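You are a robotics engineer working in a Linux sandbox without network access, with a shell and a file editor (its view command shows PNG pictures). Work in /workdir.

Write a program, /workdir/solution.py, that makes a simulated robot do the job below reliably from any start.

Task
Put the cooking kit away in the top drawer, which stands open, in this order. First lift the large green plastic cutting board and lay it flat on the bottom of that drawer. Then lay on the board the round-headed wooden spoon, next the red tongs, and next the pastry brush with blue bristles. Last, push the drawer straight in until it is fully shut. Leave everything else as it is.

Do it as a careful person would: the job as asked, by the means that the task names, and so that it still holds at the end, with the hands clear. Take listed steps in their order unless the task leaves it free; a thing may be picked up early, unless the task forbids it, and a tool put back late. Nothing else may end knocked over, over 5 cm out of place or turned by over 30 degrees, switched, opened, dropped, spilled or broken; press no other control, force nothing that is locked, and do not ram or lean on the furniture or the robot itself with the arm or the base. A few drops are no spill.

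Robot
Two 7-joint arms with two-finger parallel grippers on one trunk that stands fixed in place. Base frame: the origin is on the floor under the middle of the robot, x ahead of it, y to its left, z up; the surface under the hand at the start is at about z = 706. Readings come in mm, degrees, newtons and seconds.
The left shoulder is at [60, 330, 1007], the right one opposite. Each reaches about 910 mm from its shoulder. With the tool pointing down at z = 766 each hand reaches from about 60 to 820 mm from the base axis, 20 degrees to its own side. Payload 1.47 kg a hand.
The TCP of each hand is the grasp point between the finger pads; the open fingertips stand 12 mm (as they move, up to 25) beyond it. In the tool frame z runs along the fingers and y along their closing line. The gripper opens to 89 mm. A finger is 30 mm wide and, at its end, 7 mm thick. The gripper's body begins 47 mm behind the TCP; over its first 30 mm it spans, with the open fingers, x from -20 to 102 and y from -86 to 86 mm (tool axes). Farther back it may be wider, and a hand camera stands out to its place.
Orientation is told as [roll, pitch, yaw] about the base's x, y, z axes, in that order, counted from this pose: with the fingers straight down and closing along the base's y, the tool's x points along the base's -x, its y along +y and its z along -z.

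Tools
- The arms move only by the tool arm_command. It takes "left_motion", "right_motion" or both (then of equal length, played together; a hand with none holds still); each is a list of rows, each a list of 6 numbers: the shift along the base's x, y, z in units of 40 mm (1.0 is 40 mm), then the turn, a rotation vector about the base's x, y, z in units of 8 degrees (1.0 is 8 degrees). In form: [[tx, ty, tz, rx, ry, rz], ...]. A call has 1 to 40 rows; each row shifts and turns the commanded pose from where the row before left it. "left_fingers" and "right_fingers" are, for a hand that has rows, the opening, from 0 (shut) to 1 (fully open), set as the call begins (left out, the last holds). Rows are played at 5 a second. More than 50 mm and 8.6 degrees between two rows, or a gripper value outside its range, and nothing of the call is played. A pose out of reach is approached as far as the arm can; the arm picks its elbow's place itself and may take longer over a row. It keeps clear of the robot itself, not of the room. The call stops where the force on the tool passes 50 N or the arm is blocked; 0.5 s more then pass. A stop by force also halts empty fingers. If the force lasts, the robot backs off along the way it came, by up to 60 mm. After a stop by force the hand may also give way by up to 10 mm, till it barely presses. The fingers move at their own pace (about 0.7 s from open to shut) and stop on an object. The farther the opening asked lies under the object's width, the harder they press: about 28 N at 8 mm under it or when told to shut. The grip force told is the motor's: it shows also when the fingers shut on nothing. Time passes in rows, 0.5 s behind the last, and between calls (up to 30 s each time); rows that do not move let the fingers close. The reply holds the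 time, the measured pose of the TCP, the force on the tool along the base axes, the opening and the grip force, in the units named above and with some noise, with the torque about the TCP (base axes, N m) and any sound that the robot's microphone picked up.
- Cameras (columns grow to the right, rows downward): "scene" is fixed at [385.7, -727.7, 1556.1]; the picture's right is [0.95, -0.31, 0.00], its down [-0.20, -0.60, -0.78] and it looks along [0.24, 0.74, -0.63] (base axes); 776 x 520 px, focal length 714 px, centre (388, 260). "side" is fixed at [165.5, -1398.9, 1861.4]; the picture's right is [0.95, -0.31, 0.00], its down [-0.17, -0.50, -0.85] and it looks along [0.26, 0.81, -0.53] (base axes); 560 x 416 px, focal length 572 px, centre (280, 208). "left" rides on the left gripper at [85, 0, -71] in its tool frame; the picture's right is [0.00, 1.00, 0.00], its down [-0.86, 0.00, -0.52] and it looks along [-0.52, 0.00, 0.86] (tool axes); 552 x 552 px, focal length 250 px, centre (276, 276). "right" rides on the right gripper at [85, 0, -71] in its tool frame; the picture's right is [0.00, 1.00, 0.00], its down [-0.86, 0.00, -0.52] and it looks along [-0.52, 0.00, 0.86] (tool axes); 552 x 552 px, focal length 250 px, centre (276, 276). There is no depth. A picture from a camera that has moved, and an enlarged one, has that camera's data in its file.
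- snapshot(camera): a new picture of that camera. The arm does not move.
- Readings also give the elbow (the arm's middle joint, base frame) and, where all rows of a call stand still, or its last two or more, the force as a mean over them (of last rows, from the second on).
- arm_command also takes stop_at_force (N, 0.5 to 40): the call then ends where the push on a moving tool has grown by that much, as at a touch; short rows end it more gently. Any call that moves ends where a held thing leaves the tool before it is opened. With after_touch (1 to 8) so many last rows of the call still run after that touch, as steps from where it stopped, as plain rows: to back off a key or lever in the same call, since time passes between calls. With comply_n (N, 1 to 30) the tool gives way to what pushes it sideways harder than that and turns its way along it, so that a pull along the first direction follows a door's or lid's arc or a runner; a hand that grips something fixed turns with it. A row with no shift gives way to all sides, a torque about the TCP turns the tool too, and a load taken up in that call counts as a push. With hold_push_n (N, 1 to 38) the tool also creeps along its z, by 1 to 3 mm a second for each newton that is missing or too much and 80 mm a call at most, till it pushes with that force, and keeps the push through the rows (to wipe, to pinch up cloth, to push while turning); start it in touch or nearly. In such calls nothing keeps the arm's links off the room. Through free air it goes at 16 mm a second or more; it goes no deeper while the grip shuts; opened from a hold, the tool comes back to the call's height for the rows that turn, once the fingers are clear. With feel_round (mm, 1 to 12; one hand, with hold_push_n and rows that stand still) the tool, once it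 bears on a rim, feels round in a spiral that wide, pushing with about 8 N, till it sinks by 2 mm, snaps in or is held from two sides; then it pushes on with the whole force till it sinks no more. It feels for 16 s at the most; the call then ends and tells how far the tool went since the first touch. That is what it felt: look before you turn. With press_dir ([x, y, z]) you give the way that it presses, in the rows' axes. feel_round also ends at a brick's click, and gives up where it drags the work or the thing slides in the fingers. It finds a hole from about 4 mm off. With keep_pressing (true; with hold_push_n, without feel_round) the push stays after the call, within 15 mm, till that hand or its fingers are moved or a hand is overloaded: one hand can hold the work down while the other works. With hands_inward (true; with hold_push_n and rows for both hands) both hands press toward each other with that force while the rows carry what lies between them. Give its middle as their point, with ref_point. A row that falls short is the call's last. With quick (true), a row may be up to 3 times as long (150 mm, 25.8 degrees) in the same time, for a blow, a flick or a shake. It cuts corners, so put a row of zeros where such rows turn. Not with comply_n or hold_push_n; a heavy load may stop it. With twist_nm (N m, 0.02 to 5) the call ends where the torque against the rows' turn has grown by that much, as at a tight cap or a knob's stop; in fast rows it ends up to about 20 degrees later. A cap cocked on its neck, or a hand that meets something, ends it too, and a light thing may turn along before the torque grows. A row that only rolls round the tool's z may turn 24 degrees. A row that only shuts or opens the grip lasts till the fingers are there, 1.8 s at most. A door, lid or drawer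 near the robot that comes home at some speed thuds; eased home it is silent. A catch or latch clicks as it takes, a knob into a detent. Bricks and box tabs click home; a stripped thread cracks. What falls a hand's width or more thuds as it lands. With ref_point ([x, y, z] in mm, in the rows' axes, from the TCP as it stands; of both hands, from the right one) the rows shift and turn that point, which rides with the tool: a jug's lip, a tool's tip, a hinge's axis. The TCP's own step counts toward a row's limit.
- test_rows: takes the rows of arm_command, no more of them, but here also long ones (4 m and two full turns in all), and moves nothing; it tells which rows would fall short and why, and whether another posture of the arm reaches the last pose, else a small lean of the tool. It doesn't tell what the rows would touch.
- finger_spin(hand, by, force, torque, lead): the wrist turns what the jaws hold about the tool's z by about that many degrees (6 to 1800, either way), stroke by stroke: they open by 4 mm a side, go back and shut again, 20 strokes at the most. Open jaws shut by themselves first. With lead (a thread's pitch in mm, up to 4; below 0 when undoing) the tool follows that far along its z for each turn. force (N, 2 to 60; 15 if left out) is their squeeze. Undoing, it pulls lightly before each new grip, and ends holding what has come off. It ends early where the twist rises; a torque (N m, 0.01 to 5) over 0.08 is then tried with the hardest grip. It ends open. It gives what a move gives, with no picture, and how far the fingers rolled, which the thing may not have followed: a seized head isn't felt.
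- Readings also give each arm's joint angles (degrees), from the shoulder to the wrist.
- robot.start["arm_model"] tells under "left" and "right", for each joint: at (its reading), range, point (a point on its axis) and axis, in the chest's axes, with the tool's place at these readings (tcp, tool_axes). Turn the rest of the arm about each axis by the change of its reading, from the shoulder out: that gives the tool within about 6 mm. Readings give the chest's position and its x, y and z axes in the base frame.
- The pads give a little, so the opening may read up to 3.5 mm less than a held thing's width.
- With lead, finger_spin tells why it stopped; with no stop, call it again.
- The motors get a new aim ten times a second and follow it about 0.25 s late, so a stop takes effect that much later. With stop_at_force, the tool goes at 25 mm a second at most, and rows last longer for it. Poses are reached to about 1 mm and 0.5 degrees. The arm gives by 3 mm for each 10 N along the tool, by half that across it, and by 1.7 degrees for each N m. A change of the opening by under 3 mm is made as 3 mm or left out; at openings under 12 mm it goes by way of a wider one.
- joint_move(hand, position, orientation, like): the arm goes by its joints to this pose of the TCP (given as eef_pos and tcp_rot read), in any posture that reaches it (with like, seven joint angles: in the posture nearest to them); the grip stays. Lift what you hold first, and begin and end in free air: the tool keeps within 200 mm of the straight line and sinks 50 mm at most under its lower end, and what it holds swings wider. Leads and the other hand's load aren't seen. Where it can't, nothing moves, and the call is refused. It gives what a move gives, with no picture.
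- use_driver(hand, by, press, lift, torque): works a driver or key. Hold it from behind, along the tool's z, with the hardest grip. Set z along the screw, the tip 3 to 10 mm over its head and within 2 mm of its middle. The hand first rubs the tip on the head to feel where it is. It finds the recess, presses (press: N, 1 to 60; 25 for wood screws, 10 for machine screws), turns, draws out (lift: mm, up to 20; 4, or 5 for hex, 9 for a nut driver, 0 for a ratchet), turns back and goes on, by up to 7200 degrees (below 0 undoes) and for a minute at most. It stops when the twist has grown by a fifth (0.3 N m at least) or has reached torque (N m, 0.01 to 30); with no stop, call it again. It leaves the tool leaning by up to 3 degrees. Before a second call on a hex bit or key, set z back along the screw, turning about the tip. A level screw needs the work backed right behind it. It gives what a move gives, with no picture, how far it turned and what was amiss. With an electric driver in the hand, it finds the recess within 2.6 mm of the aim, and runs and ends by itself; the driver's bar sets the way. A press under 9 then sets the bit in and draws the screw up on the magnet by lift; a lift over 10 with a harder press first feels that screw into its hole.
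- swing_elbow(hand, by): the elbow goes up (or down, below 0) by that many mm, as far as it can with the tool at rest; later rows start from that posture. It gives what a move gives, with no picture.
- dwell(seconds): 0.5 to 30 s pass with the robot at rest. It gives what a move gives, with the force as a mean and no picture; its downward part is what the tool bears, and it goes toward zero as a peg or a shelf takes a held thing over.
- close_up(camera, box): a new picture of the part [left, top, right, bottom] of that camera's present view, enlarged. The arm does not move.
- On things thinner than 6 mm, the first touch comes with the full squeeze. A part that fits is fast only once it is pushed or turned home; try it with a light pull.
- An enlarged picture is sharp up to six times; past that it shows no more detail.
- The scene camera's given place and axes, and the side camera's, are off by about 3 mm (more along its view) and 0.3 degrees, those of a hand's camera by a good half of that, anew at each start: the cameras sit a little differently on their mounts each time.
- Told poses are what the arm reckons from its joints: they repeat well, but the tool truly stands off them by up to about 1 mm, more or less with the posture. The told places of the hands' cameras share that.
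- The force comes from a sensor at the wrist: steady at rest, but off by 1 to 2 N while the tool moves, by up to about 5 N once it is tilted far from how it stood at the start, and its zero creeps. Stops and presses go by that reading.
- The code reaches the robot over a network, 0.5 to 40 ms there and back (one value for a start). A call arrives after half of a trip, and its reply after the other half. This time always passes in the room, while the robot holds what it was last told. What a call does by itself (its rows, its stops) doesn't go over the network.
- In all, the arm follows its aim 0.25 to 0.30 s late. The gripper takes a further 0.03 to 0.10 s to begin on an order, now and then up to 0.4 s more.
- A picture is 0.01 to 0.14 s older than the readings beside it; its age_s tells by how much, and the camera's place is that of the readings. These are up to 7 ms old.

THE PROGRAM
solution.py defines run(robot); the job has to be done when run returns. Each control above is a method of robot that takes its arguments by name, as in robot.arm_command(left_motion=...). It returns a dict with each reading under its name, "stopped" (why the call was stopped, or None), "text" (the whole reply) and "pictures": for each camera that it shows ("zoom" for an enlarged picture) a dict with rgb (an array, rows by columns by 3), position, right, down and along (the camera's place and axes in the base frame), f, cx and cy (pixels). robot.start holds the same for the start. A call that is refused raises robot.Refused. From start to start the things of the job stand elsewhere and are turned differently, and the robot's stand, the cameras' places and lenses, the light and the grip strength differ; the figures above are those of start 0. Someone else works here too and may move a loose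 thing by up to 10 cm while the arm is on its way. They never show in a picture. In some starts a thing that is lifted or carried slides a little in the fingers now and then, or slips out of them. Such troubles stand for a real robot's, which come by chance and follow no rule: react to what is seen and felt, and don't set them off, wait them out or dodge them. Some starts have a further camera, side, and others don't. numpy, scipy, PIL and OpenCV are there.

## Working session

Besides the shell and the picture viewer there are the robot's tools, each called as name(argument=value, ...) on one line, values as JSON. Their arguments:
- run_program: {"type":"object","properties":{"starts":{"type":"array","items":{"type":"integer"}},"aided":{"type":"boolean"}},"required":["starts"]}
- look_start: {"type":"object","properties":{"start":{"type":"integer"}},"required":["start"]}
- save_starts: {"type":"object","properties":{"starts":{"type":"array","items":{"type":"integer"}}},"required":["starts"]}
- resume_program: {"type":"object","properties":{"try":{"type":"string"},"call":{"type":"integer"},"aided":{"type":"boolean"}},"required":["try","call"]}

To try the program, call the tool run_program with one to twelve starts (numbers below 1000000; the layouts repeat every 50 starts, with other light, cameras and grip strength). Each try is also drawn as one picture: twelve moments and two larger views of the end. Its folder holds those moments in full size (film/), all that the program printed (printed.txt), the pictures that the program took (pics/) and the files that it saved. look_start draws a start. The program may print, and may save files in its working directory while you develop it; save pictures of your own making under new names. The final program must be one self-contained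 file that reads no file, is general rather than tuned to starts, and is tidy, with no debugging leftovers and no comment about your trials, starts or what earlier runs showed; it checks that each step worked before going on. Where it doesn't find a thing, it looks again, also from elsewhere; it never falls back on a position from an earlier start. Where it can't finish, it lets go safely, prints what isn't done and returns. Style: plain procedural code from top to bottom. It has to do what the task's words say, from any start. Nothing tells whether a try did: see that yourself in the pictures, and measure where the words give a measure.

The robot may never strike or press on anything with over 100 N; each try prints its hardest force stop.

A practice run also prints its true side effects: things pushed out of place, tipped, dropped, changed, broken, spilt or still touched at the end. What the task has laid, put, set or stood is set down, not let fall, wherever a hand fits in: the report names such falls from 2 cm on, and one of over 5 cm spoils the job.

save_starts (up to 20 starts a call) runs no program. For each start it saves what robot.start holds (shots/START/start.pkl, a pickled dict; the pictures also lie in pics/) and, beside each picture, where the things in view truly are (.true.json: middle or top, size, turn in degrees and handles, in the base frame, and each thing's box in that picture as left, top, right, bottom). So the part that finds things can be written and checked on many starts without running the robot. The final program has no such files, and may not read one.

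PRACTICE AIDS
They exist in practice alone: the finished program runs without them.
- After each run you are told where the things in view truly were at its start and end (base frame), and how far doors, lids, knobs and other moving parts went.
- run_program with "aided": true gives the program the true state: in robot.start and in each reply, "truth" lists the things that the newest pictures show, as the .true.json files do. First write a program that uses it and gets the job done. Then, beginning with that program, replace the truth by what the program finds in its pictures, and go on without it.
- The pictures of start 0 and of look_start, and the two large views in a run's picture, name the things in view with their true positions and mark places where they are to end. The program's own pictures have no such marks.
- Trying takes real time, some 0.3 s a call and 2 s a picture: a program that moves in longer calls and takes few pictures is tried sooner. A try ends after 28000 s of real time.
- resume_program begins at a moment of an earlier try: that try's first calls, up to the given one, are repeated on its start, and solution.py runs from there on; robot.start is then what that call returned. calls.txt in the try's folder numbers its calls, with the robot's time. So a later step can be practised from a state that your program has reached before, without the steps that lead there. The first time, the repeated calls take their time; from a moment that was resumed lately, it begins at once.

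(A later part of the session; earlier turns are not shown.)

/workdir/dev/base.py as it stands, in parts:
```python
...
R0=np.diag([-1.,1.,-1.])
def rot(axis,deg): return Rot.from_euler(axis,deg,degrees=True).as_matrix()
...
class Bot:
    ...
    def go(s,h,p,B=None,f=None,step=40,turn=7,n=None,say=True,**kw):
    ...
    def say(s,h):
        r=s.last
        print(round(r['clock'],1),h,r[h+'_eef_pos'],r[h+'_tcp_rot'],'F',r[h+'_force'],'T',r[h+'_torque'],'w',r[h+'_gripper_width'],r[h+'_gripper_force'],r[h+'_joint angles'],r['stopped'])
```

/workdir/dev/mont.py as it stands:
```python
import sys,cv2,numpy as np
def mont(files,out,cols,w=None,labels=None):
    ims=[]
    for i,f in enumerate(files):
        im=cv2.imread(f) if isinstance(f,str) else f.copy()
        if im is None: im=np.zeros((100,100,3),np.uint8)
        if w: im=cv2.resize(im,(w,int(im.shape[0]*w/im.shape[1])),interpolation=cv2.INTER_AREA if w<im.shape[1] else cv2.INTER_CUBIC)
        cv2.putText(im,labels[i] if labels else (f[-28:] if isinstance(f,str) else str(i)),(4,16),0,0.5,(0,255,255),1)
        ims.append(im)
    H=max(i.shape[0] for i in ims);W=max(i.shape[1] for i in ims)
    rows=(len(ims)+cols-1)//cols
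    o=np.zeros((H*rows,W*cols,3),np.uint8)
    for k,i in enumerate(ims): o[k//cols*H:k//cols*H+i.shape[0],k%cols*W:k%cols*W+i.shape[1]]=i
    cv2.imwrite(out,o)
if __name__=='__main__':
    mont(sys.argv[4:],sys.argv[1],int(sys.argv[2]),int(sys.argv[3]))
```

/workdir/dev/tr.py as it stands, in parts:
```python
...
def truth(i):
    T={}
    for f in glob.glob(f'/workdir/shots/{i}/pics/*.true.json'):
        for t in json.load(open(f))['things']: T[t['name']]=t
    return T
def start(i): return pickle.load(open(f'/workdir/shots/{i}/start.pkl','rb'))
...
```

View /workdir/v/a.png

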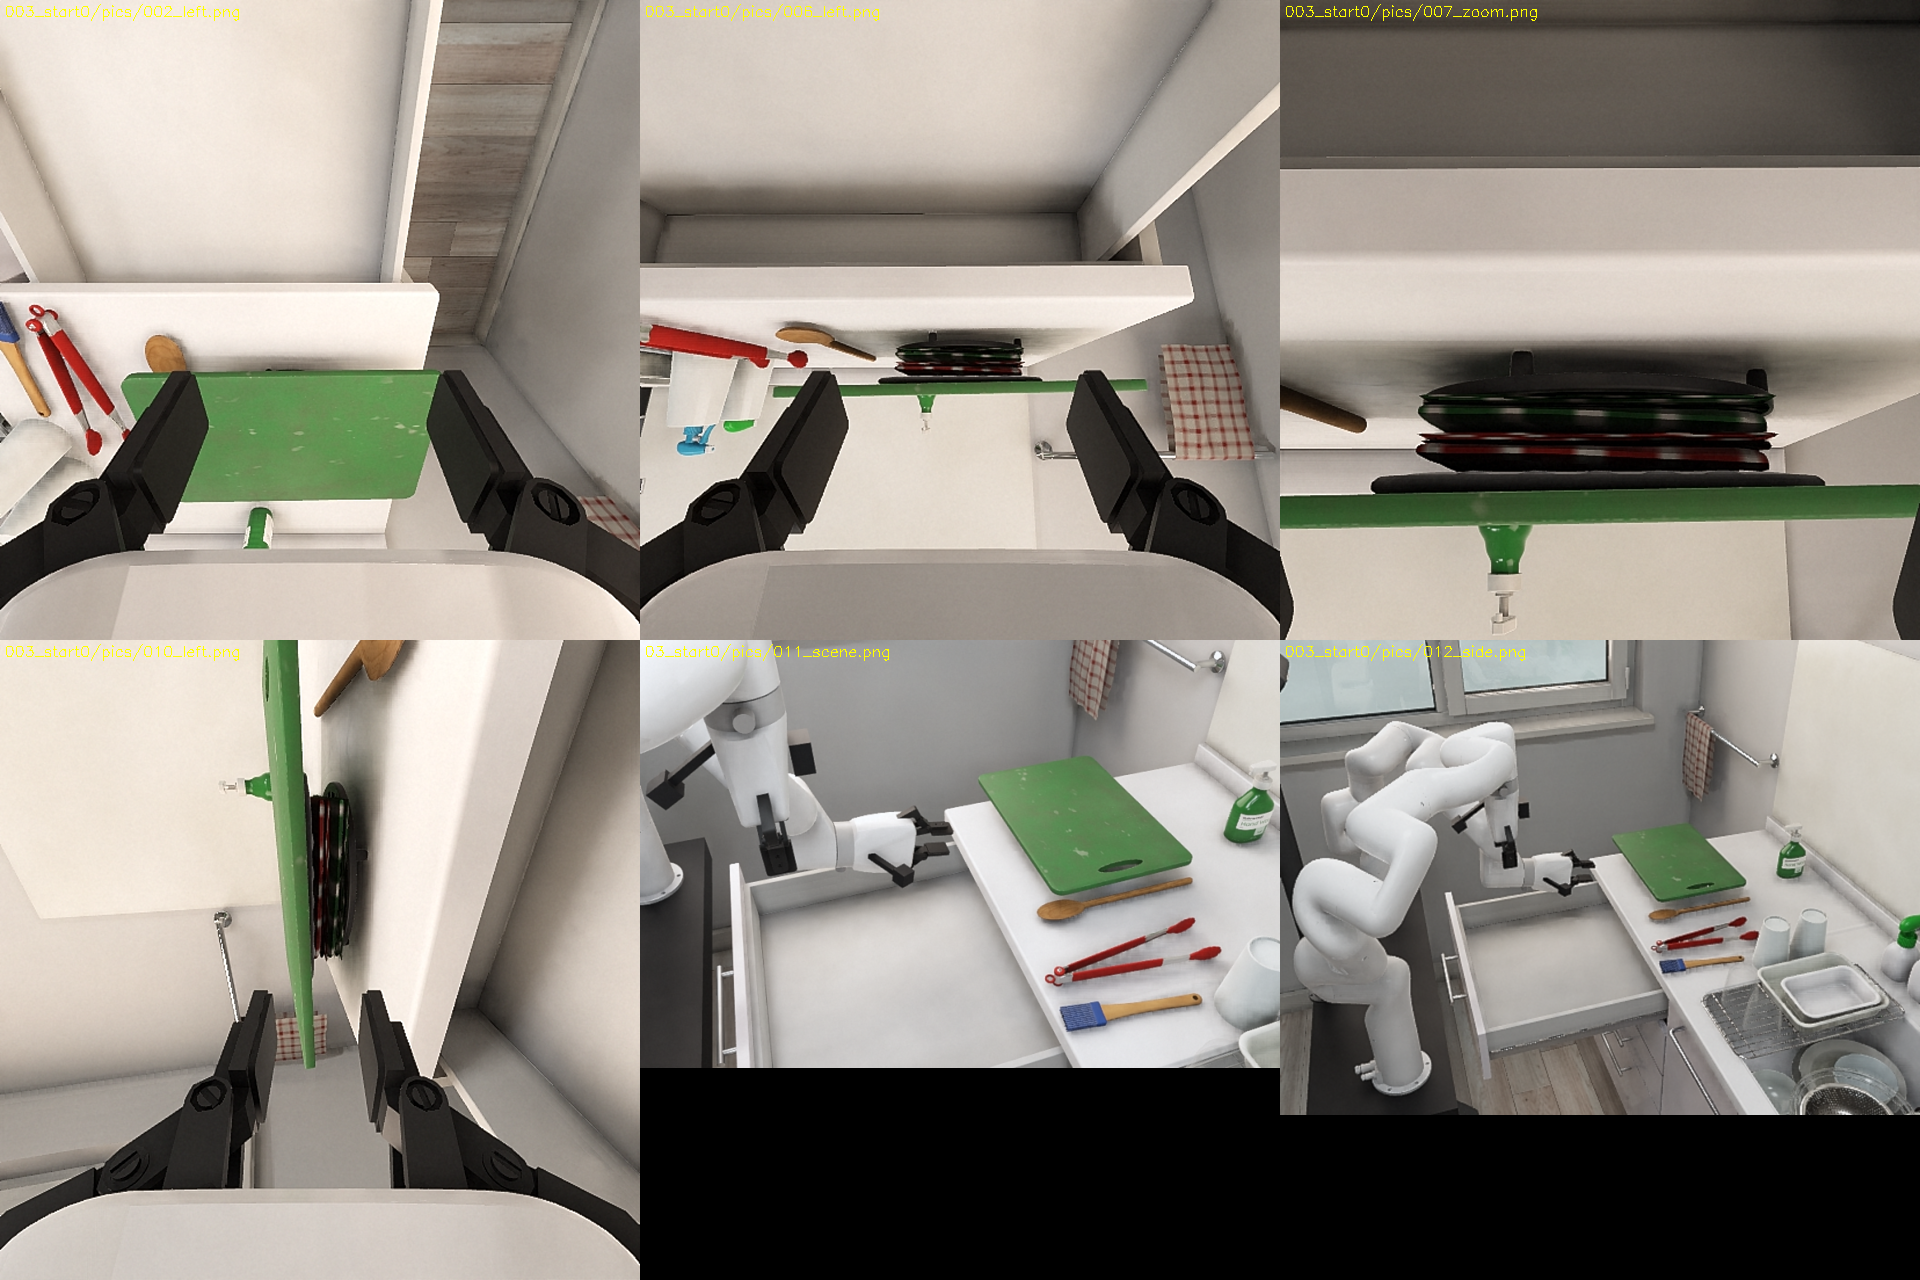

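```bash
cd /workdir; cat > solution.py <<'E'
def run(robot):
    exec(open('/workdir/dev/base.py').read(),globals())
    b=Bot(robot)
    def H(p): return rot('y',-90+p)@rot('z',90)@R0
    def tr(names=('plastic board','pot holder')):
        r=robot.snapshot(camera='left')
        for t in r['truth']:
            if t['name'] in names: print('   ',t)
    b.go('left',[560,60,1000],rot('y',-45)@R0)
    r=b.go('left',[680,60,917],H(3),f=0.35)
    tr()
    r=b.go('left',[745,60,917],H(0),stop_at_force=6)
    tr()
    r=b.go('left',[745,60,917],H(0),f=0,n=4)
    for z in (922,927,935,950,970):
        r=b.go('left',[745,60,z],H(0),n=3)
        b.last=robot.dwell(seconds=0.5); b.say('left')
        tr()
    robot.snapshot(camera='scene')
    robot.snapshot(camera='side')
    b.last=robot.dwell(seconds=10); b.say('left')
    tr()
E
```

```text
(no output)
```

run_program(starts=[0], aided=true)

```text
start 0: the program ran to its end; ended at 33 s after 25 calls; force stops 0; side effects: board is still touched; board doesn't lie flat; picture: runs/004_start0/film.png
truly, at the start (base frame, mm): plastic board middle [870.0, 60.0, 917.0], turned -90.0 degrees; top linen unit drawer inside top [513.0, -49.0, 706.0], turned -90.0 degrees; wooden spoon middle [874.0, -109.0, 858.0], turned 180.0 degrees; tongs middle [825.0, -226.0, 865.0], turned 0.0 degrees; pastry brush middle [777.0, -320.0, 856.0], turned 172.0 degrees; top linen unit drawer middle [445.0, -49.0, 725.0], slid to 450.0 (shut 0.0, open 495.0)
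truly, at the end (base frame, mm): plastic board middle [868.0, 59.0, 940.0], turned -90.0 degrees; top linen unit drawer inside top [513.0, -49.0, 706.0], turned -90.0 degrees; wooden spoon middle [874.0, -109.0, 858.0], turned 180.0 degrees; tongs middle [825.0, -226.0, 865.0], turned 0.0 degrees; pastry brush middle [777.0, -320.0, 856.0], turned 172.0 degrees; top linen unit drawer middle [445.0, -49.0, 725.0], slid to 450.0 (shut 0.0, open 495.0); pot holder middle [870.0, 60.0, 910.0], turned -90.0 degrees; folded tea towel middle [870.0, 60.0, 893.0], turned -90.0 degrees; folded tea towel middle [870.0, 60.0, 876.0], turned -90.0 degrees; trivet middle [870.0, 60.0, 859.0], turned -90.0 degrees; second linen unit drawer middle [895.0, -49.0, 578.0], slid to 0.0 (shut 0.0, open 495.0)
truly, parts that move: top linen unit drawer slides from 0 (shut) to 495 (open) mm: 450 at the start, 450 to 450 on the way, 450 at the end; second linen unit drawer slides from 0 (shut) to 495 (open) mm: 0 at the start, 0 to 0 on the way, 0 at the end
'size': [380.0, 260.0, 11.0], 'yaw': -90.0, 'tilt': 2, 'foot_top_z': [910.0, 932.0]}
    {'name': 'pot holder', 'centre': [870.0, 60.0, 907.0], 'size': [182.0, 201.0, 12.0], 'yaw': -90.0, 'tilt': 0, 'foot_top_z': [901.0, 913.0]}
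15.8 left [745.1, 59.9, 936.4] [-91.0, -0.2, 89.9] F [0.0, 1.9, -9.8] T [-0.08, 0.81, -0.27] w 13.6 27.6 [38.4, 37.2, -11.2, 102.0, -142.2, 52.8, 71.8] None
16.8 left [744.8, 60.1, 936.5] [-91.4, -0.1, 89.8] F [-0.1, 1.8, -9.7] T [-0.1, 0.76, -0.23] w 14.0 27.7 [38.5, 37.3, -11.2, 102.2, -142.4, 53.4, 72.2] None
    {'name': 'plastic board', 'centre': [870.0, 59.0, 925.0], 'size': [380.0, 260.0, 11.0], 'yaw': -90.0, 'tilt': 6, 'foot_top_z': [906.0, 943.0]}
    {'name': 'pot holder', 'centre': [870.0, 60.0, 907.0], 'size': [182.0, 201.0, 12.0], 'yaw': -90.0, 'tilt': 0, 'foot_top_z': [901.0, 913.0]}
18.7 left [745.8, 60.6, 950.9] [-90.1, -0.3, 89.8] F [-0.1, 1.9, -10.3] T [-0.01, 0.81, -0.26] w 15.2 27.7 [38.1, 35.2, -11.2, 101.9, -141.6, 50.2, 70.0] None
19.7 left [745.9, 60.6, 950.9] [-90.1, -0.3, 89.8] F [-0.2, 1.7, -10.0] T [-0.01, 0.83, -0.22] w 15.2 27.7 [38.1, 35.3, -11.3, 101.9, -141.6, 50.2, 70.1] None
    {'name': 'plastic board', 'centre': [871.0, 59.0, 930.0], 'size': [380.0, 260.0, 11.0], 'yaw': -91.0, 'tilt': 10, 'foot_top_z': [901.0, 959.0]}
    {'name': 'pot holder', 'centre': [870.0, 60.0, 910.0], 'size': [182.0, 201.0, 12.0], 'yaw': -90.0, 'tilt': 3, 'foot_top_z': [899.0, 921.0]}
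21.0 left [744.7, 59.3, 970.6] [-90.3, 0.2, 90.3] F [0.4, 1.7, -10.3] T [0.01, 0.69, -0.19] w 17.2 27.6 [38.1, 33.1, -11.2, 101.9, -140.2, 49.0, 68.3] None
22.0 left [744.4, 59.6, 970.8] [-90.1, 0.2, 90.2] F [-0.2, 1.4, -10.2] T [-0.02, 0.75, -0.24] w 17.2 28.1 [38.1, 33.0, -11.2, 102.0, -140.3, 48.7, 68.4] None
    {'name': 'plastic board', 'centre': [868.0, 59.0, 941.0], 'size': [380.0, 260.0, 11.0], 'yaw': -90.0, 'tilt': 15, 'foot_top_z': [902.0, 980.0]}
    {'name': 'pot holder', 'centre': [870.0, 60.0, 909.0], 'size': [182.0, 201.0, 12.0], 'yaw': -90.0, 'tilt': 2, 'foot_top_z': [900.0, 918.0]}
32.6 left [744.3, 59.7, 970.7] [-90.0, 0.2, 90.2] F [-0.4, 1.7, -10.3] T [-0.02, 0.76, -0.24] w 17.2 27.7 [38.1, 33.0, -11.2, 102.0, -140.2, 48.7, 68.3] None
    {'name': 'plastic board', 'centre': [868.0, 59.0, 940.0], 'size': [380.0, 260.0, 11.0], 'yaw': -90.0, 'tilt': 15, 'foot_top_z': [901.0, 980.0]}
    {'name': 'pot holder', 'centre': [870.0, 60.0, 910.0], 'size': [182.0, 201.0, 12.0], 'yaw': -90.0, 'tilt': 3, 'foot_top_z': [899.0, 921.0]}
```

```bash
cd /workdir; cut -c1-250 runs/004_start0/printed.txt | head -18; ls runs/004_start0/pics | tr '\n' ' '; python3 dev/mont.py v/a.png 3 640 $(ls runs/004_start0/pics/*.png | tail -n +5 | sed -n '2p;4p;6p;7p;8p;9p')
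```

```text
2.2 left [559.0, 60.4, 1000.5] [-0.2, -44.8, 0.1] F [-0.3, 0.3, 0.2] T [-0.04, -0.01, -0.03] w 88.8 0.0 [51.9, -1.3, -20.0, 126.6, -58.8, 26.1, -100.5] None
5.6 left [679.8, 60.4, 916.7] [-86.8, -0.2, 90.4] F [-0.3, 1.3, -1.4] T [-0.04, -0.19, -0.18] w 30.8 0.0 [42.6, 29.8, -10.7, 115.2, -138.4, 55.4, 71.4] None
    {'name': 'plastic board', 'centre': [870.0, 60.0, 917.0], 'size': [380.0, 260.0, 11.0], 'yaw': -90.0, 'tilt': 1, 'foot_top_z': [907.0, 926.0]}
    {'name': 'pot holder', 'centre': [870.0, 60.0, 907.0], 'size': [182.0, 201.0, 12.0], 'yaw': -90.0, 'tilt': 0, 'foot_top_z': [901.0, 913.0]}
8.7 left [744.7, 60.0, 916.6] [-89.9, 0.1, 89.7] F [-1.0, 1.5, -0.5] T [-0.03, -0.12, -0.24] w 30.8 0.0 [38.2, 39.2, -11.0, 101.6, -142.4, 52.8, 73.1] None
    {'name': 'plastic board', 'centre': [870.0, 60.0, 917.0], 'size': [380.0, 260.0, 11.0], 'yaw': -90.0, 'tilt': 1, 'foot_top_z': [907.0, 926.0]}
    {'name': 'pot holder', 'centre': [870.0, 60.0, 907.0], 'size': [182.0, 201.0, 12.0], 'yaw': -90.0, 'tilt': 0, 'foot_top_z': [901.0, 913.0]}
10.1 left [744.9, 60.4, 916.4] [-90.1, 0.6, 89.9] F [-2.5, 2.5, -0.9] T [-0.32, -0.16, -0.2] w 11.2 27.4 [38.2, 39.3, -10.9, 101.6, -142.2, 53.1, 73.5] None
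11.2 left [745.4, 60.2, 921.3] [-89.6, 0.1, 90.2] F [-2.5, 2.4, -5.1] T [-0.37, -0.04, -0.32] w 11.2 27.6 [38.2, 38.6, -11.0, 101.3, -141.4, 52.1, 72.0] None
12.2 left [745.1, 59.9, 921.3] [-89.6, 0.0, 90.3] F [0.2, 2.0, -6.5] T [-0.32, 0.03, -0.16] w 11.2 28.0 [38.2, 38.6, -11.0, 101.4, -141.3, 52.2, 71.9] None
    {'name': 'plastic board', 'centre': [871.0, 60.0, 919.0], 'size': [380.0, 260.0, 11.0], 'yaw': -90.0, 'tilt': 1, 'foot_top_z': [911.0, 927.0]}
    {'name': 'pot holder', 'centre': [870.0, 60.0, 907.0], 'size': [182.0, 201.0, 12.0], 'yaw': -90.0, 'tilt': 0, 'foot_top_z': [901.0, 914.0]}
13.6 left [744.8, 59.5, 925.7] [-88.9, -0.2, 90.1] F [-0.7, 1.6, -9.0] T [-0.14, 0.68, -0.16] w 11.2 28.2 [38.1, 37.8, -11.0, 101.4, -141.1, 50.8, 71.0] None
14.6 left [744.9, 59.4, 925.8] [-88.9, -0.3, 90.1] F [-0.5, 2.2, -9.1] T [-0.13, 0.69, -0.21] w 11.2 27.7 [38.1, 37.8, -11.0, 101.4, -141.1, 50.8, 71.0] None
    {'name': 'plastic board', 'centre': [870.0, 59.0, 921.0], 'size': [380.0, 260.0, 11.0], 'yaw': -90.0, 'tilt': 2, 'foot_top_z': [910.0, 932.0]}
    {'name': 'pot holder', 'centre': [870.0, 60.0, 907.0], 'size': [182.0, 201.0, 12.0], 'yaw': -90.0, 'tilt': 0, 'foot_top_z': [901.0, 913.0]}
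15.8 left [745.1, 59.9, 936.4] [-91.0, -0.2, 89.9] F [0.0, 1.9, -9.8] T [-0.08, 0.81, -0.27] w 13.6 27.6 [38.4, 37.2, -11.2, 102.0, -142.2, 52.8, 71.8] None
16.8 left [744.8, 60.1, 936.5] [-91.4, -0.1, 89.8] F [-0.1, 1.8, -9.7] T [-0.1, 0.76, -0.23] w 14.0 27.7 [38.5, 37.3, -11.2, 102.2, -142.4, 53.4, 72.2] None
000_left.json 000_left.png 000_right.json 000_right.png 000_scene.json 000_scene.png 000_side.json 000_side.png 004_left.json 004_left.png 006_left.json 006_left.png 011_left.json 011_left.png 014_left.json 014_left.png 018_left.json 018_left.png 021_left.json 021_left.png 025_left.json 025_left.png 026_scene.json 026_scene.png 027_side.json 027_side.png 030_left.json 030_left.png 
```

View /workdir/v/a.png

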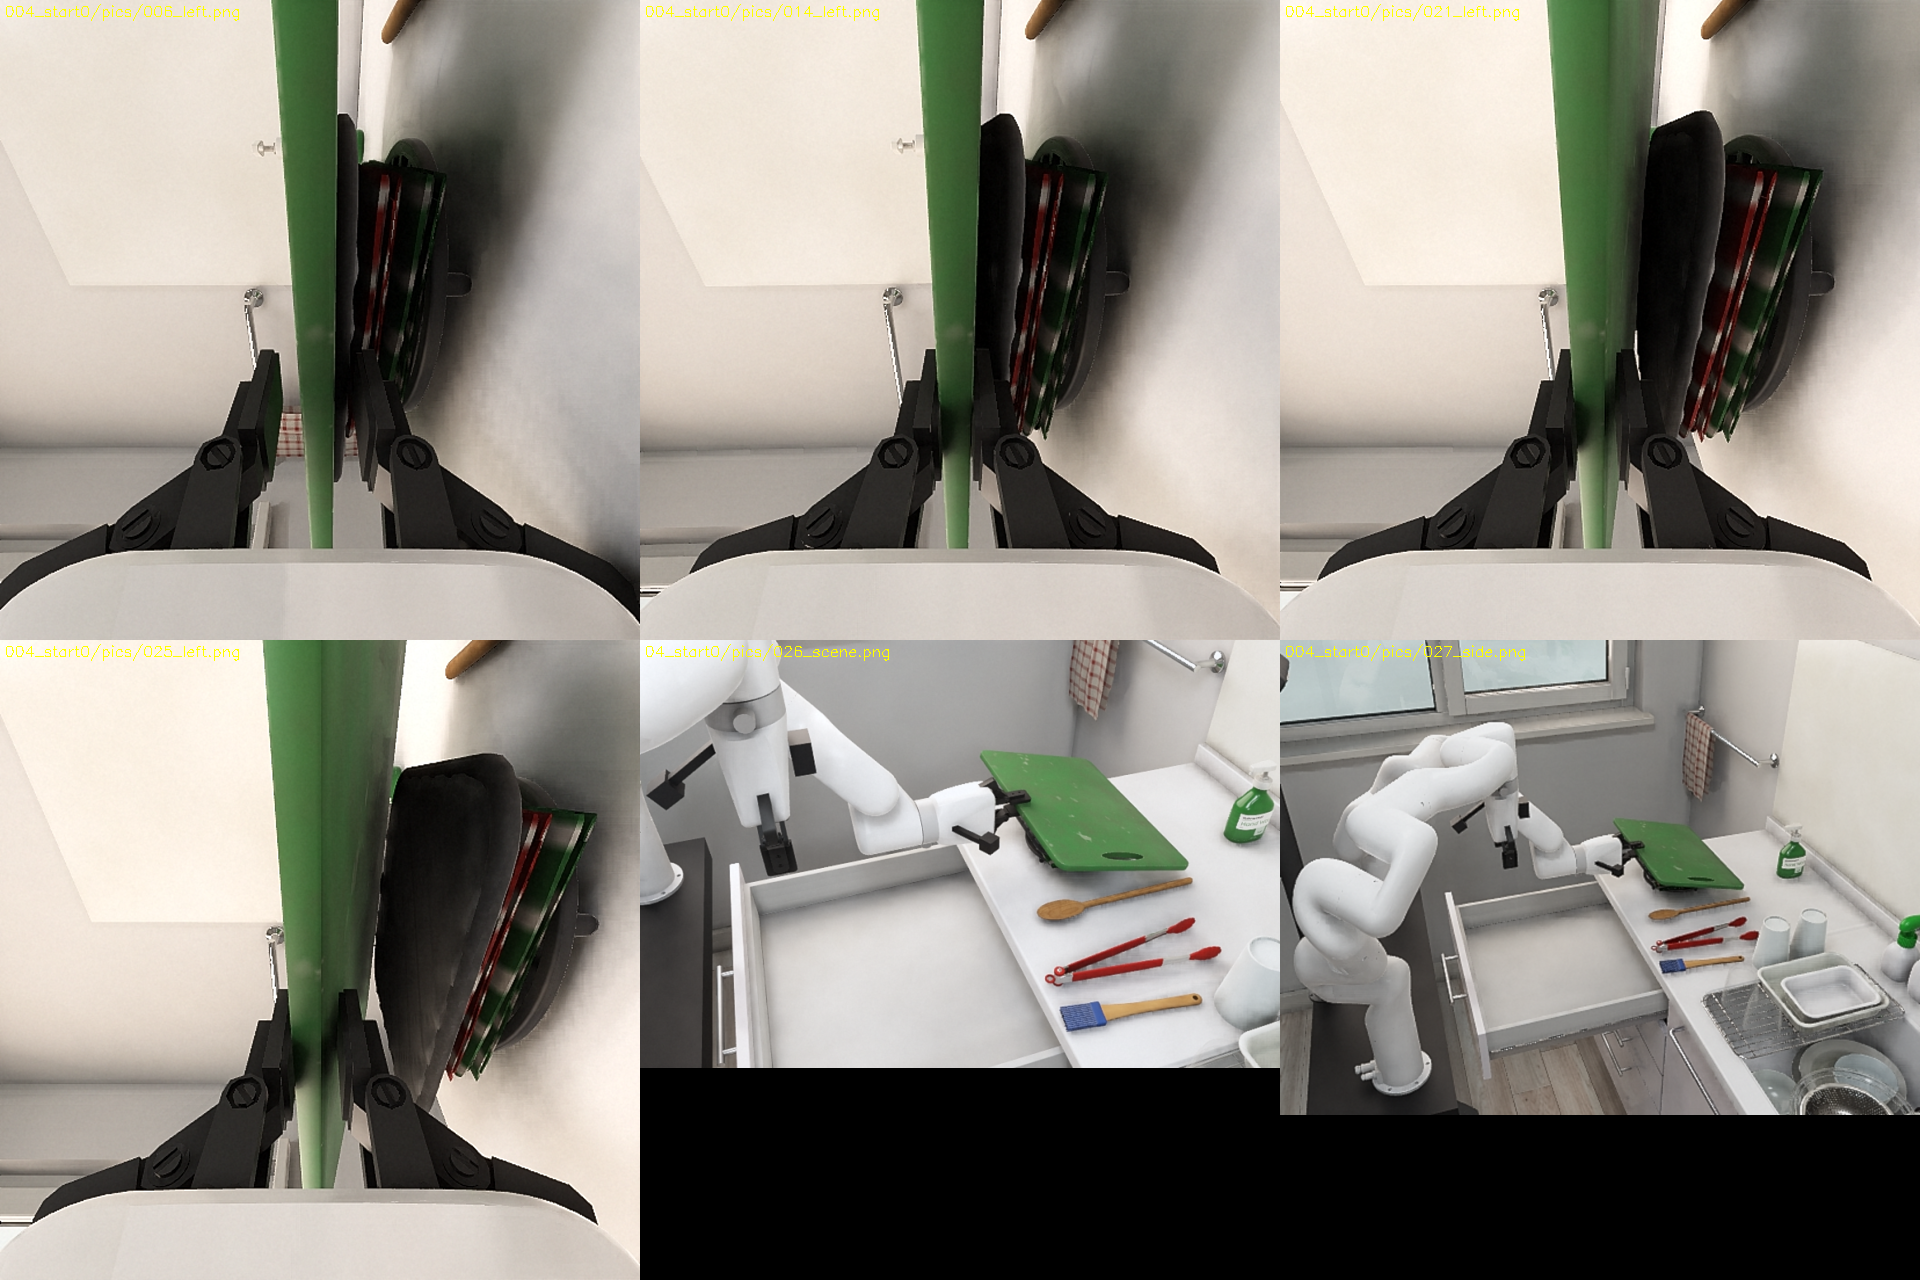

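```bash
cd /workdir; cat > dev/cam.py <<'E'
import numpy as np, json, cv2
def load(png):
    c={k:np.array(v) if isinstance(v,list) else v for k,v in json.load(open(png[:-4]+'.json')).items()}
    c['rgb']=cv2.imread(png)[:,:,::-1].copy(); return c
def proj(c,P):
    d=np.asarray(P,float)-c['position']; z=d@c['along']
    return np.stack([c['cx']+c['f']*(d@c['right'])/z,c['cy']+c['f']*(d@c['down'])/z],-1)
def ray(c,uv):
    uv=np.asarray(uv,float)
    return c['along']+((uv[...,0:1]-c['cx'])*c['right']+(uv[...,1:2]-c['cy'])*c['down'])/c['f']
def onz(c,uv,z):
    r=ray(c,uv); return c['position']+r*((z-c['position'][2])/r[...,2:3])
def tri(obs):
    A=np.zeros((3,3));b=np.zeros(3)
    for c,uv in obs:
        r=ray(c,uv);r/=np.linalg.norm(r);M=np.eye(3)-np.outer(r,r);A+=M;b+=M@c['position']
    return np.linalg.solve(A,b)
def rect(c,z,x0,x1,y0,y1,res=1.):
    X,Y=np.meshgrid(np.arange(x0,x1,res),np.arange(y0,y1,res),indexing='ij')
    uv=proj(c,np.stack([X,Y,np.full_like(X,z)],-1)).astype(np.float32)-0.5
    return cv2.remap(c['rgb'],uv[...,0],uv[...,1],cv2.INTER_LINEAR)
def crop(png,box,k,out=None):
    im=cv2.imread(png)[box[1]:box[3],box[0]:box[2]]
    im=cv2.resize(im,None,fx=k,fy=k,interpolation=cv2.INTER_CUBIC)
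    for x in range((box[0]+19)//20*20,box[2],20): cv2.putText(im,str(x),(int((x-box[0])*k),10),0,0.35,(0,0,255),1); cv2.line(im,(int((x-box[0])*k),0),(int((x-box[0])*k),16),(0,0,255))
    for y in range((box[1]+19)//20*20,box[3],20): cv2.putText(im,str(y),(0,int((y-box[1])*k)),0,0.35,(0,0,255),1); cv2.line(im,(0,int((y-box[1])*k)),(26,int((y-box[1])*k)),(0,0,255))
    if out: cv2.imwrite(out,im)
    return im
E
cat > solution.py <<'E'
def run(robot):
    exec(open('/workdir/dev/base.py').read(),globals())
    b=Bot(robot)
    F=rot('z',180)@R0
    # touch heights with the shut right hand
    def touch(h,p,q,B,f=0):
        b.go(h,p,B,f=f,say=False); r=b.go(h,q,B,step=4,stop_at_force=3); b.go(h,p,B,say=False)
    b.go('right',[450,-150,1000],R0,f=0)
    touch('right',[450,-150,745],[450,-150,700],R0)
    b.go('right',[450,-150,880],R0)
    touch('right',[450,-310,860],[450,-310,790],R0)
    b.go('right',[300,-150,880],R0)
    touch('right',[232,-150,870],[232,-150,790],R0)
    touch('right',[175,-220,800],[240,-220,800],R0)
    b.go('right',[175,-220,900],R0)
    b.go('right',[320,-150,900],R0)
    touch('right',[320,-150,790],[250,-150,790],R0)
    b.go('right',[600,-150,900],R0)
    touch('right',[620,-150,855],[690,-150,855],R0)
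    b.go('right',[620,-170,900],R0)
    touch('right',[690,-170,895],[690,-170,850],R0)
    b.go('right',[500,-100,1000],R0,f=0.35)
    # see the right gripper from the left hand's camera
    b.go('left',[500,200,1090],rot('x',-60)@rot('z',90)@R0)
    robot.snapshot(camera='left')
    b.go('right',[500,-100,1000],rot('z',90)@R0,f=0.35)
    robot.snapshot(camera='left')
    b.go('right',[500,-100,1000],rot('z',90)@R0,f=0.12,n=3)
    robot.snapshot(camera='left')
    b.go('right',[500,-100,1000],rot('z',90)@R0,f=1,n=3)
    robot.snapshot(camera='left')
E
```

```text
(no output)
```

run_program(starts=[0])

```text
start 0: the program ran to its end; ended at 54 s after 37 calls; force stops 0; side effects: none; picture: runs/005_start0/film.png
truly, at the start (base frame, mm): plastic board middle [870.0, 60.0, 917.0], turned -90.0 degrees; top linen unit drawer inside top [513.0, -49.0, 706.0], turned -90.0 degrees; wooden spoon middle [874.0, -109.0, 858.0], turned 180.0 degrees; tongs middle [825.0, -226.0, 865.0], turned 0.0 degrees; pastry brush middle [777.0, -320.0, 856.0], turned 172.0 degrees; top linen unit drawer middle [445.0, -49.0, 725.0], slid to 450.0 (shut 0.0, open 495.0)
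truly, at the end (base frame, mm): plastic board middle [870.0, 60.0, 917.0], turned -90.0 degrees; top linen unit drawer inside top [515.0, -49.0, 706.0], turned -90.0 degrees; wooden spoon middle [874.0, -109.0, 858.0], turned 180.0 degrees; tongs middle [825.0, -226.0, 865.0], turned 0.0 degrees; pastry brush middle [777.0, -320.0, 856.0], turned 172.0 degrees; top linen unit drawer middle [447.0, -49.0, 725.0], slid to 448.0 (shut 0.0, open 495.0); folded tea towel middle [870.0, 60.0, 876.0], turned -90.0 degrees; trivet middle [870.0, 60.0, 859.0], turned -90.0 degrees
truly, parts that move: top linen unit drawer slides from 0 (shut) to 495 (open) mm: 450 at the start, 446.2 to 450 on the way, 448 at the end; second linen unit drawer slides from 0 (shut) to 495 (open) mm: 0 at the start, 0 to 0 on the way, 0 at the end
he force on the tool changed by as much as was asked; the commanded pose now lies on the row's line, as far along as the tool got
26.1 right [174.7, -220.0, 899.4] [-0.2, -0.2, -0.3] F [0.3, -0.1, -0.2] T [0.02, 0.03, -0.01] w 0.0 22.5 [102.7, -100.1, -42.8, 170.5, -44.6, 107.2, -83.8] None
27.6 right [321.2, -149.8, 900.4] [-0.2, 0.4, 0.1] F [0.1, -0.2, -0.1] T [0.03, 0.01, 0.0] w 0.0 22.4 [119.9, -83.9, -64.1, 145.6, -64.5, 99.3, -91.1] None
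31.9 right [278.4, -151.1, 789.9] [0.1, -0.3, 0.1] F [-0.1, -0.1, -0.2] T [0.02, -0.02, 0.0] w 0.0 22.8 [114.6, -87.7, -83.1, 159.2, -83.0, 90.2, -86.2] stopped in row 13 (right hand): the force on the tool changed by as much as was asked; the commanded pose now lies on the row's line, as far along as the tool got
35.1 right [599.9, -150.2, 899.8] [0.1, 0.3, 0.1] F [0.0, 0.2, 0.1] T [-0.01, -0.02, 0.0] w 0.0 23.0 [143.3, -78.5, -79.7, 92.8, -77.6, 99.6, -122.0] None
38.6 right [653.9, -150.1, 854.8] [-0.2, -0.2, 0.0] F [-1.0, -0.8, -0.1] T [0.02, 0.02, -0.01] w 0.0 23.1 [150.0, -80.5, -86.2, 81.2, -81.5, 95.3, -128.2] stopped in row 11 (right hand): the force on the tool changed by as much as was asked; the commanded pose now lies on the row's line, as far along as the tool got
40.3 right [619.6, -169.2, 899.1] [0.1, 0.1, 0.1] F [0.1, -0.1, -0.1] T [0.02, 0.01, -0.01] w 0.0 22.5 [142.8, -76.8, -82.0, 89.6, -76.6, 97.9, -125.9] None
43.3 right [690.6, -169.6, 874.4] [0.0, 0.0, 0.0] F [0.0, 0.2, -0.1] T [-0.01, 0.01, 0.0] w 0.0 22.7 [154.6, -78.8, -86.7, 69.0, -80.6, 97.0, -135.5] stopped in row 8 (right hand): the force on the tool changed by as much as was asked; the commanded pose now lies on the row's line, as far along as the tool got
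45.7 right [500.8, -100.9, 1000.4] [-0.1, -0.3, -0.2] F [0.2, -0.3, -0.1] T [0.03, 0.01, 0.0] w 30.8 0.1 [142.4, -69.0, -69.5, 101.2, -64.9, 104.5, -109.2] None
49.4 left [500.3, 199.7, 1090.3] [0.0, 60.0, 90.1] F [0.1, 0.2, -0.5] T [-0.07, 0.01, -0.01] w 88.8 0.1 [51.4, -8.5, -57.9, 117.7, 53.3, 81.2, -111.5] None
52.1 right [499.5, -99.3, 999.8] [0.1, -0.1, 71.8] F [-0.3, 0.3, -0.4] T [-0.04, -0.05, 0.01] w 30.8 0.0 [155.5, -91.7, -51.8, 99.7, -84.5, 127.8, -175.3] None
52.9 right [499.8, -99.9, 1000.0] [0.1, -0.1, 72.1] F [0.3, 0.5, -0.3] T [-0.06, 0.03, 0.0] w 10.8 0.1 [159.2, -96.1, -47.1, 99.6, -89.3, 133.2, -175.4] None
54.2 right [499.7, -100.1, 999.5] [0.1, 0.0, 72.2] F [-0.1, 0.2, -0.1] T [-0.03, -0.01, 0.0] w 88.8 0.1 [159.2, -96.1, -47.2, 99.7, -89.3, 133.1, -175.4] None
```

```bash
cd /workdir; cut -c1-200 runs/005_start0/printed.txt | head -9;  python3 dev/mont.py v/a.png 2 900 $(ls runs/005_start0/pics/*.png | tail -n 4)
```

```text
1.7 right [450.5, -150.2, 1000.6] [-0.1, 0.1, 0.0] F [0.3, 0.3, -0.3] T [-0.04, 0.03, 0.0] w 0.0 22.8 [69.5, -11.8, -41.5, 120.6, -8.5, 68.6, -148.2] None
5.5 right [449.9, -149.2, 730.0] [0.2, 0.0, 0.1] F [-0.8, -0.2, 1.6] T [-0.01, 0.0, -0.01] w 0.0 23.0 [50.7, 22.5, -23.4, 136.4, 22.2, 24.3, -171.5] stopped in row 6 (right hand): the force on the too
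7.7 right [449.7, -150.3, 880.1] [0.1, 0.0, 0.1] F [-0.2, 0.1, -0.2] T [-0.01, -0.04, 0.0] w 0.0 23.0 [52.6, -1.0, -27.8, 133.4, -0.5, 47.5, -155.0] None
12.7 right [450.3, -309.7, 810.6] [-0.1, -0.3, 0.1] F [-0.5, 0.5, 2.3] T [0.0, 0.04, -0.01] w 0.0 22.3 [103.5, -6.9, -101.5, 144.8, -12.2, 34.1, -168.0] stopped in row 15 (right hand): the force on th
15.4 right [299.3, -149.7, 880.4] [-0.4, 0.1, 0.0] F [0.6, 0.0, 0.0] T [0.02, 0.06, 0.0] w 0.0 22.6 [70.6, -31.6, -33.8, 156.7, -21.8, 52.8, -125.5] None
18.7 right [232.5, -149.8, 840.4] [0.2, -0.1, 0.1] F [0.1, -0.1, 0.6] T [-0.04, 0.04, 0.0] w 0.0 23.2 [70.3, -37.7, -28.8, 169.3, -23.6, 47.0, -116.7] stopped in row 9 (right hand): the force on the t
23.9 right [215.0, -218.9, 800.2] [-0.1, 0.1, 0.0] F [0.1, 0.0, -0.2] T [0.0, 0.01, 0.0] w 0.0 22.9 [88.2, -95.0, -76.0, 176.4, -76.3, 96.0, -95.4] stopped in row 12 (right hand): the force on the too
26.1 right [174.7, -220.0, 899.4] [-0.2, -0.2, -0.3] F [0.3, -0.1, -0.2] T [0.02, 0.03, -0.01] w 0.0 22.5 [102.7, -100.1, -42.8, 170.5, -44.6, 107.2, -83.8] None
27.6 right [321.2, -149.8, 900.4] [-0.2, 0.4, 0.1] F [0.1, -0.2, -0.1] T [0.03, 0.01, 0.0] w 0.0 22.4 [119.9, -83.9, -64.1, 145.6, -64.5, 99.3, -91.1] None
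```

View /workdir/v/a.png

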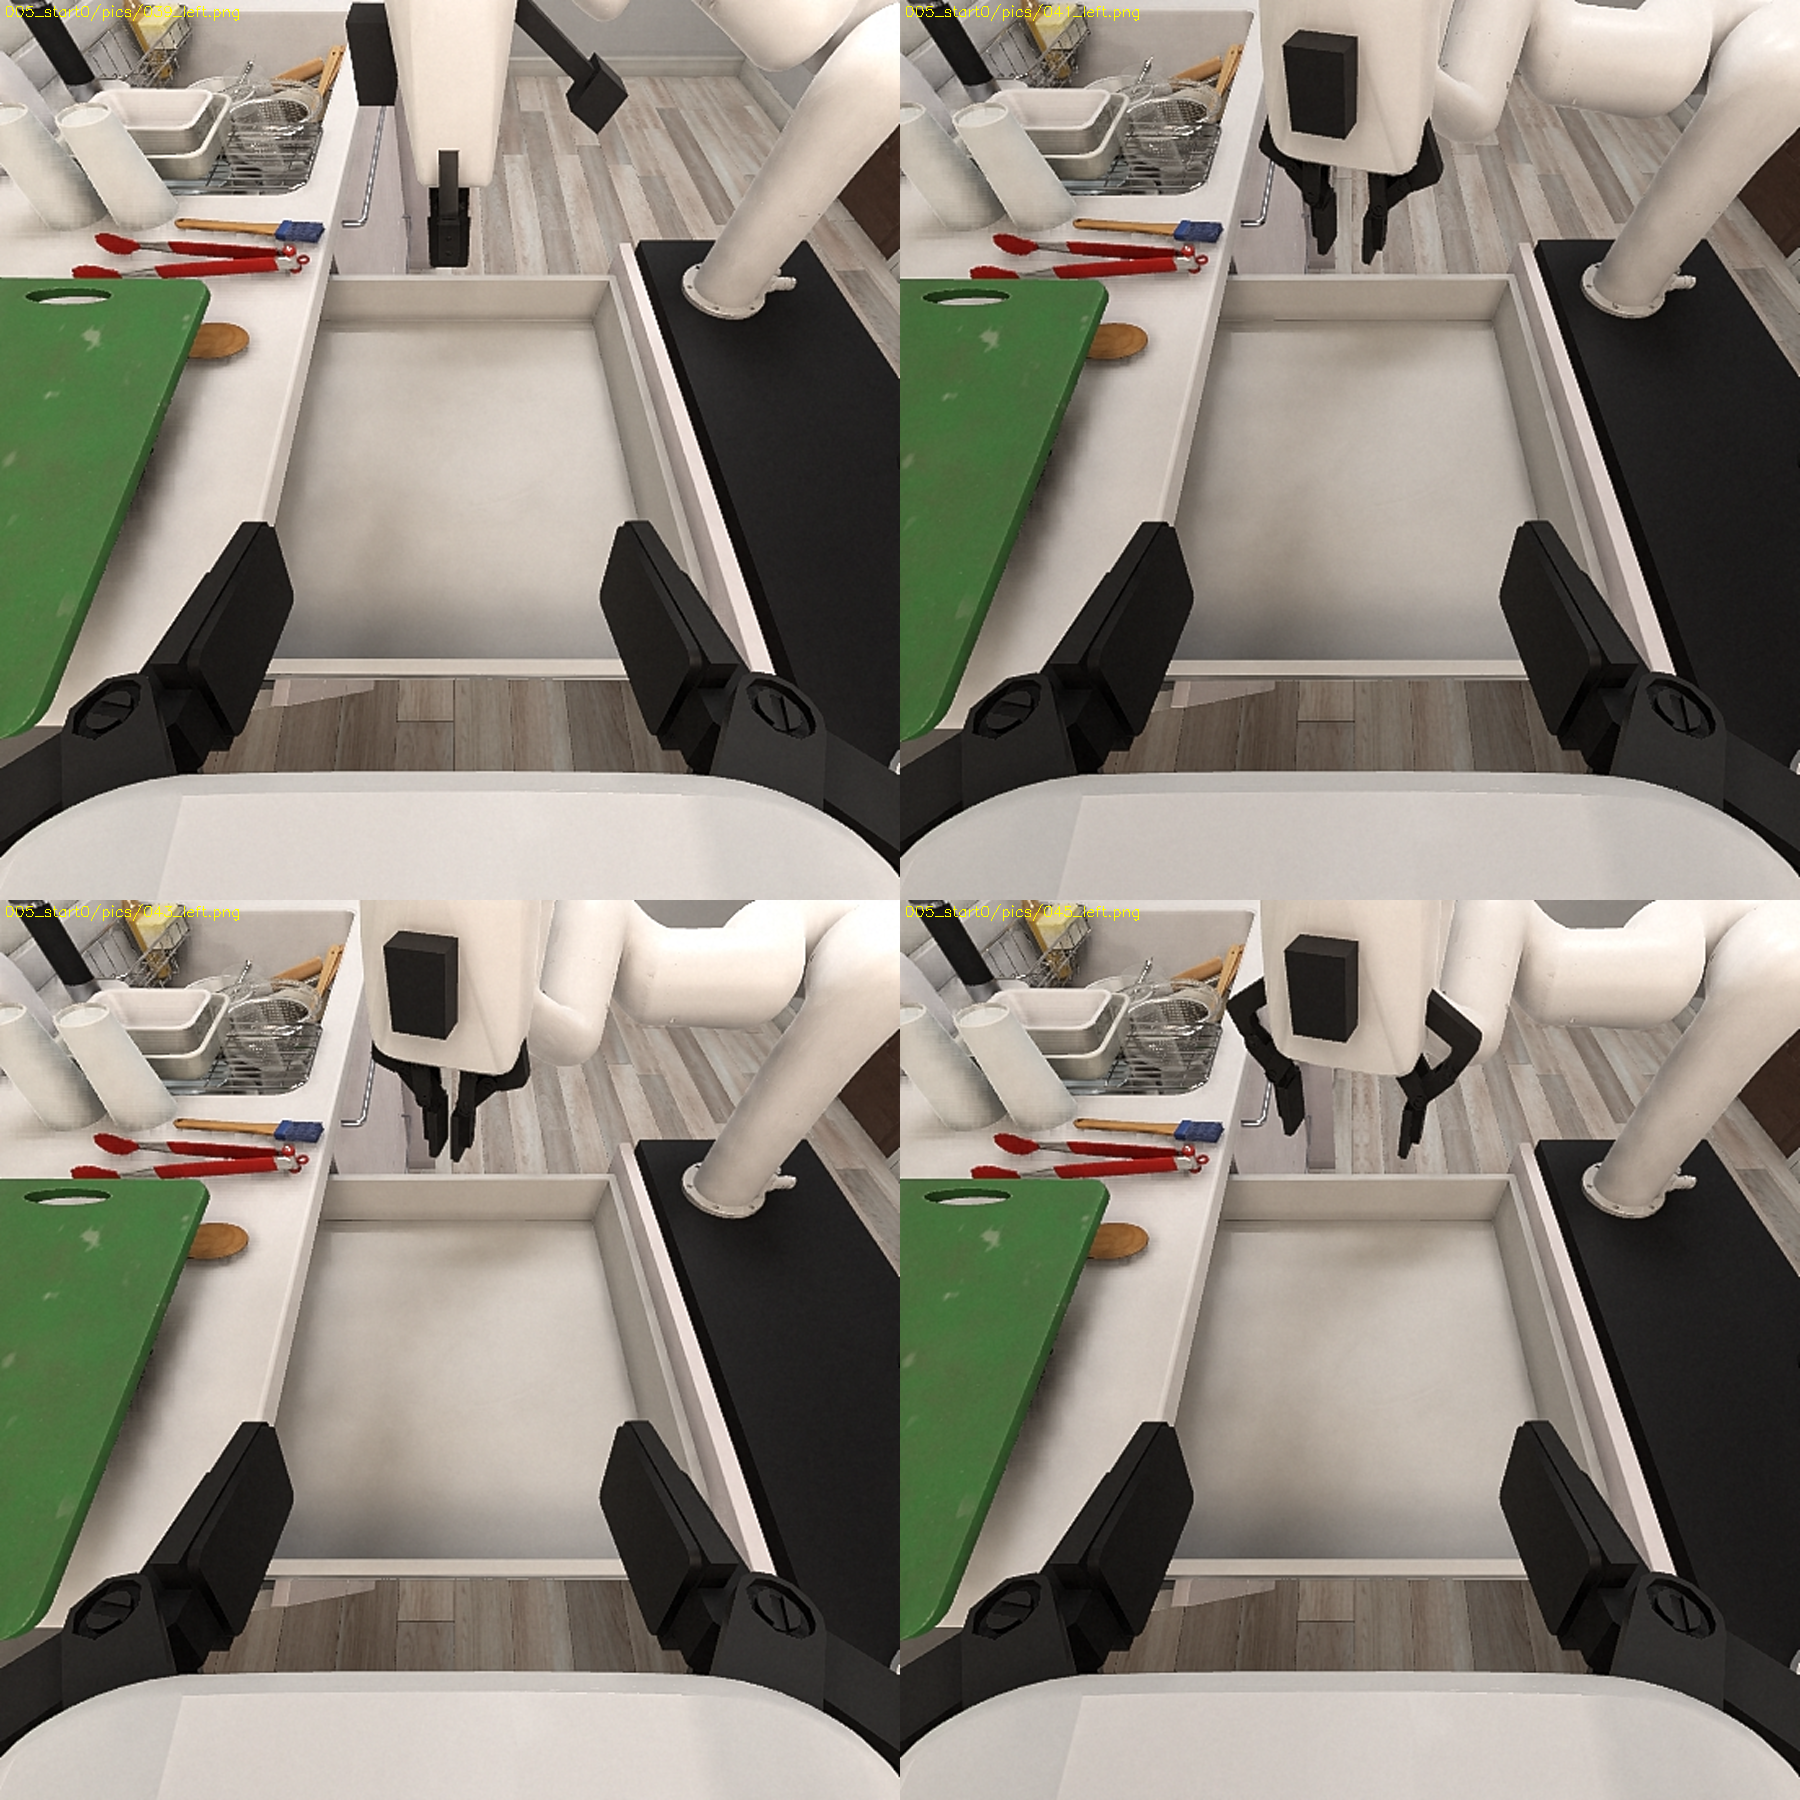

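```bash
cd /workdir; cat > dev/wire.py <<'E'
import sys; sys.path.insert(0,'/workdir/dev')
from cam import *; from tr import *; from mont import mont
def seg():
    S=[]
    def box(x0,x1,y0,y1,z): S.extend([((x0,y0,z),(x1,y0,z)),((x1,y0,z),(x1,y1,z)),((x1,y1,z),(x0,y1,z)),((x0,y1,z),(x0,y0,z))])
    box(-286,-268,-298,298,816)
    box(-253,157,-253,253,786); box(-268,157,-268,268,786)
    box(157,750,-600,300,850)
    S.append(((-321,-96,744),(-321,96,744)))
    return np.array(S,float)
def W(i):
    t=truth(i)['top linen unit drawer inside']; a=np.radians(t['yaw']+90)
    return np.array([*t['top'][:2],0]),np.array([[np.cos(a),-np.sin(a),0],[np.sin(a),np.cos(a),0],[0,0,1]])
if __name__=='__main__':
  ims=[]
  for i,cn in((4,'left'),(4,'right'),(11,'left'),(16,'scene')):
    c=start(i)['pictures'][cn]; o,R=W(i); k=1.75 if cn!='scene' else 1.25
    im=cv2.resize(c['rgb'][:,:,::-1],None,fx=k,fy=k,interpolation=cv2.INTER_CUBIC)
    for a,b in seg():
        P=o+np.linspace(a,b,50)@R.T
        for u in proj(c,P)*k:
            if abs(u).max()<3000: cv2.circle(im,(int(u[0]),int(u[1])),1,(0,0,255),-1)
    ims.append(im[:760])
  mont(ims,'v/a.png',2)
E
python3 dev/wire.py
```

```text
(no output)
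```

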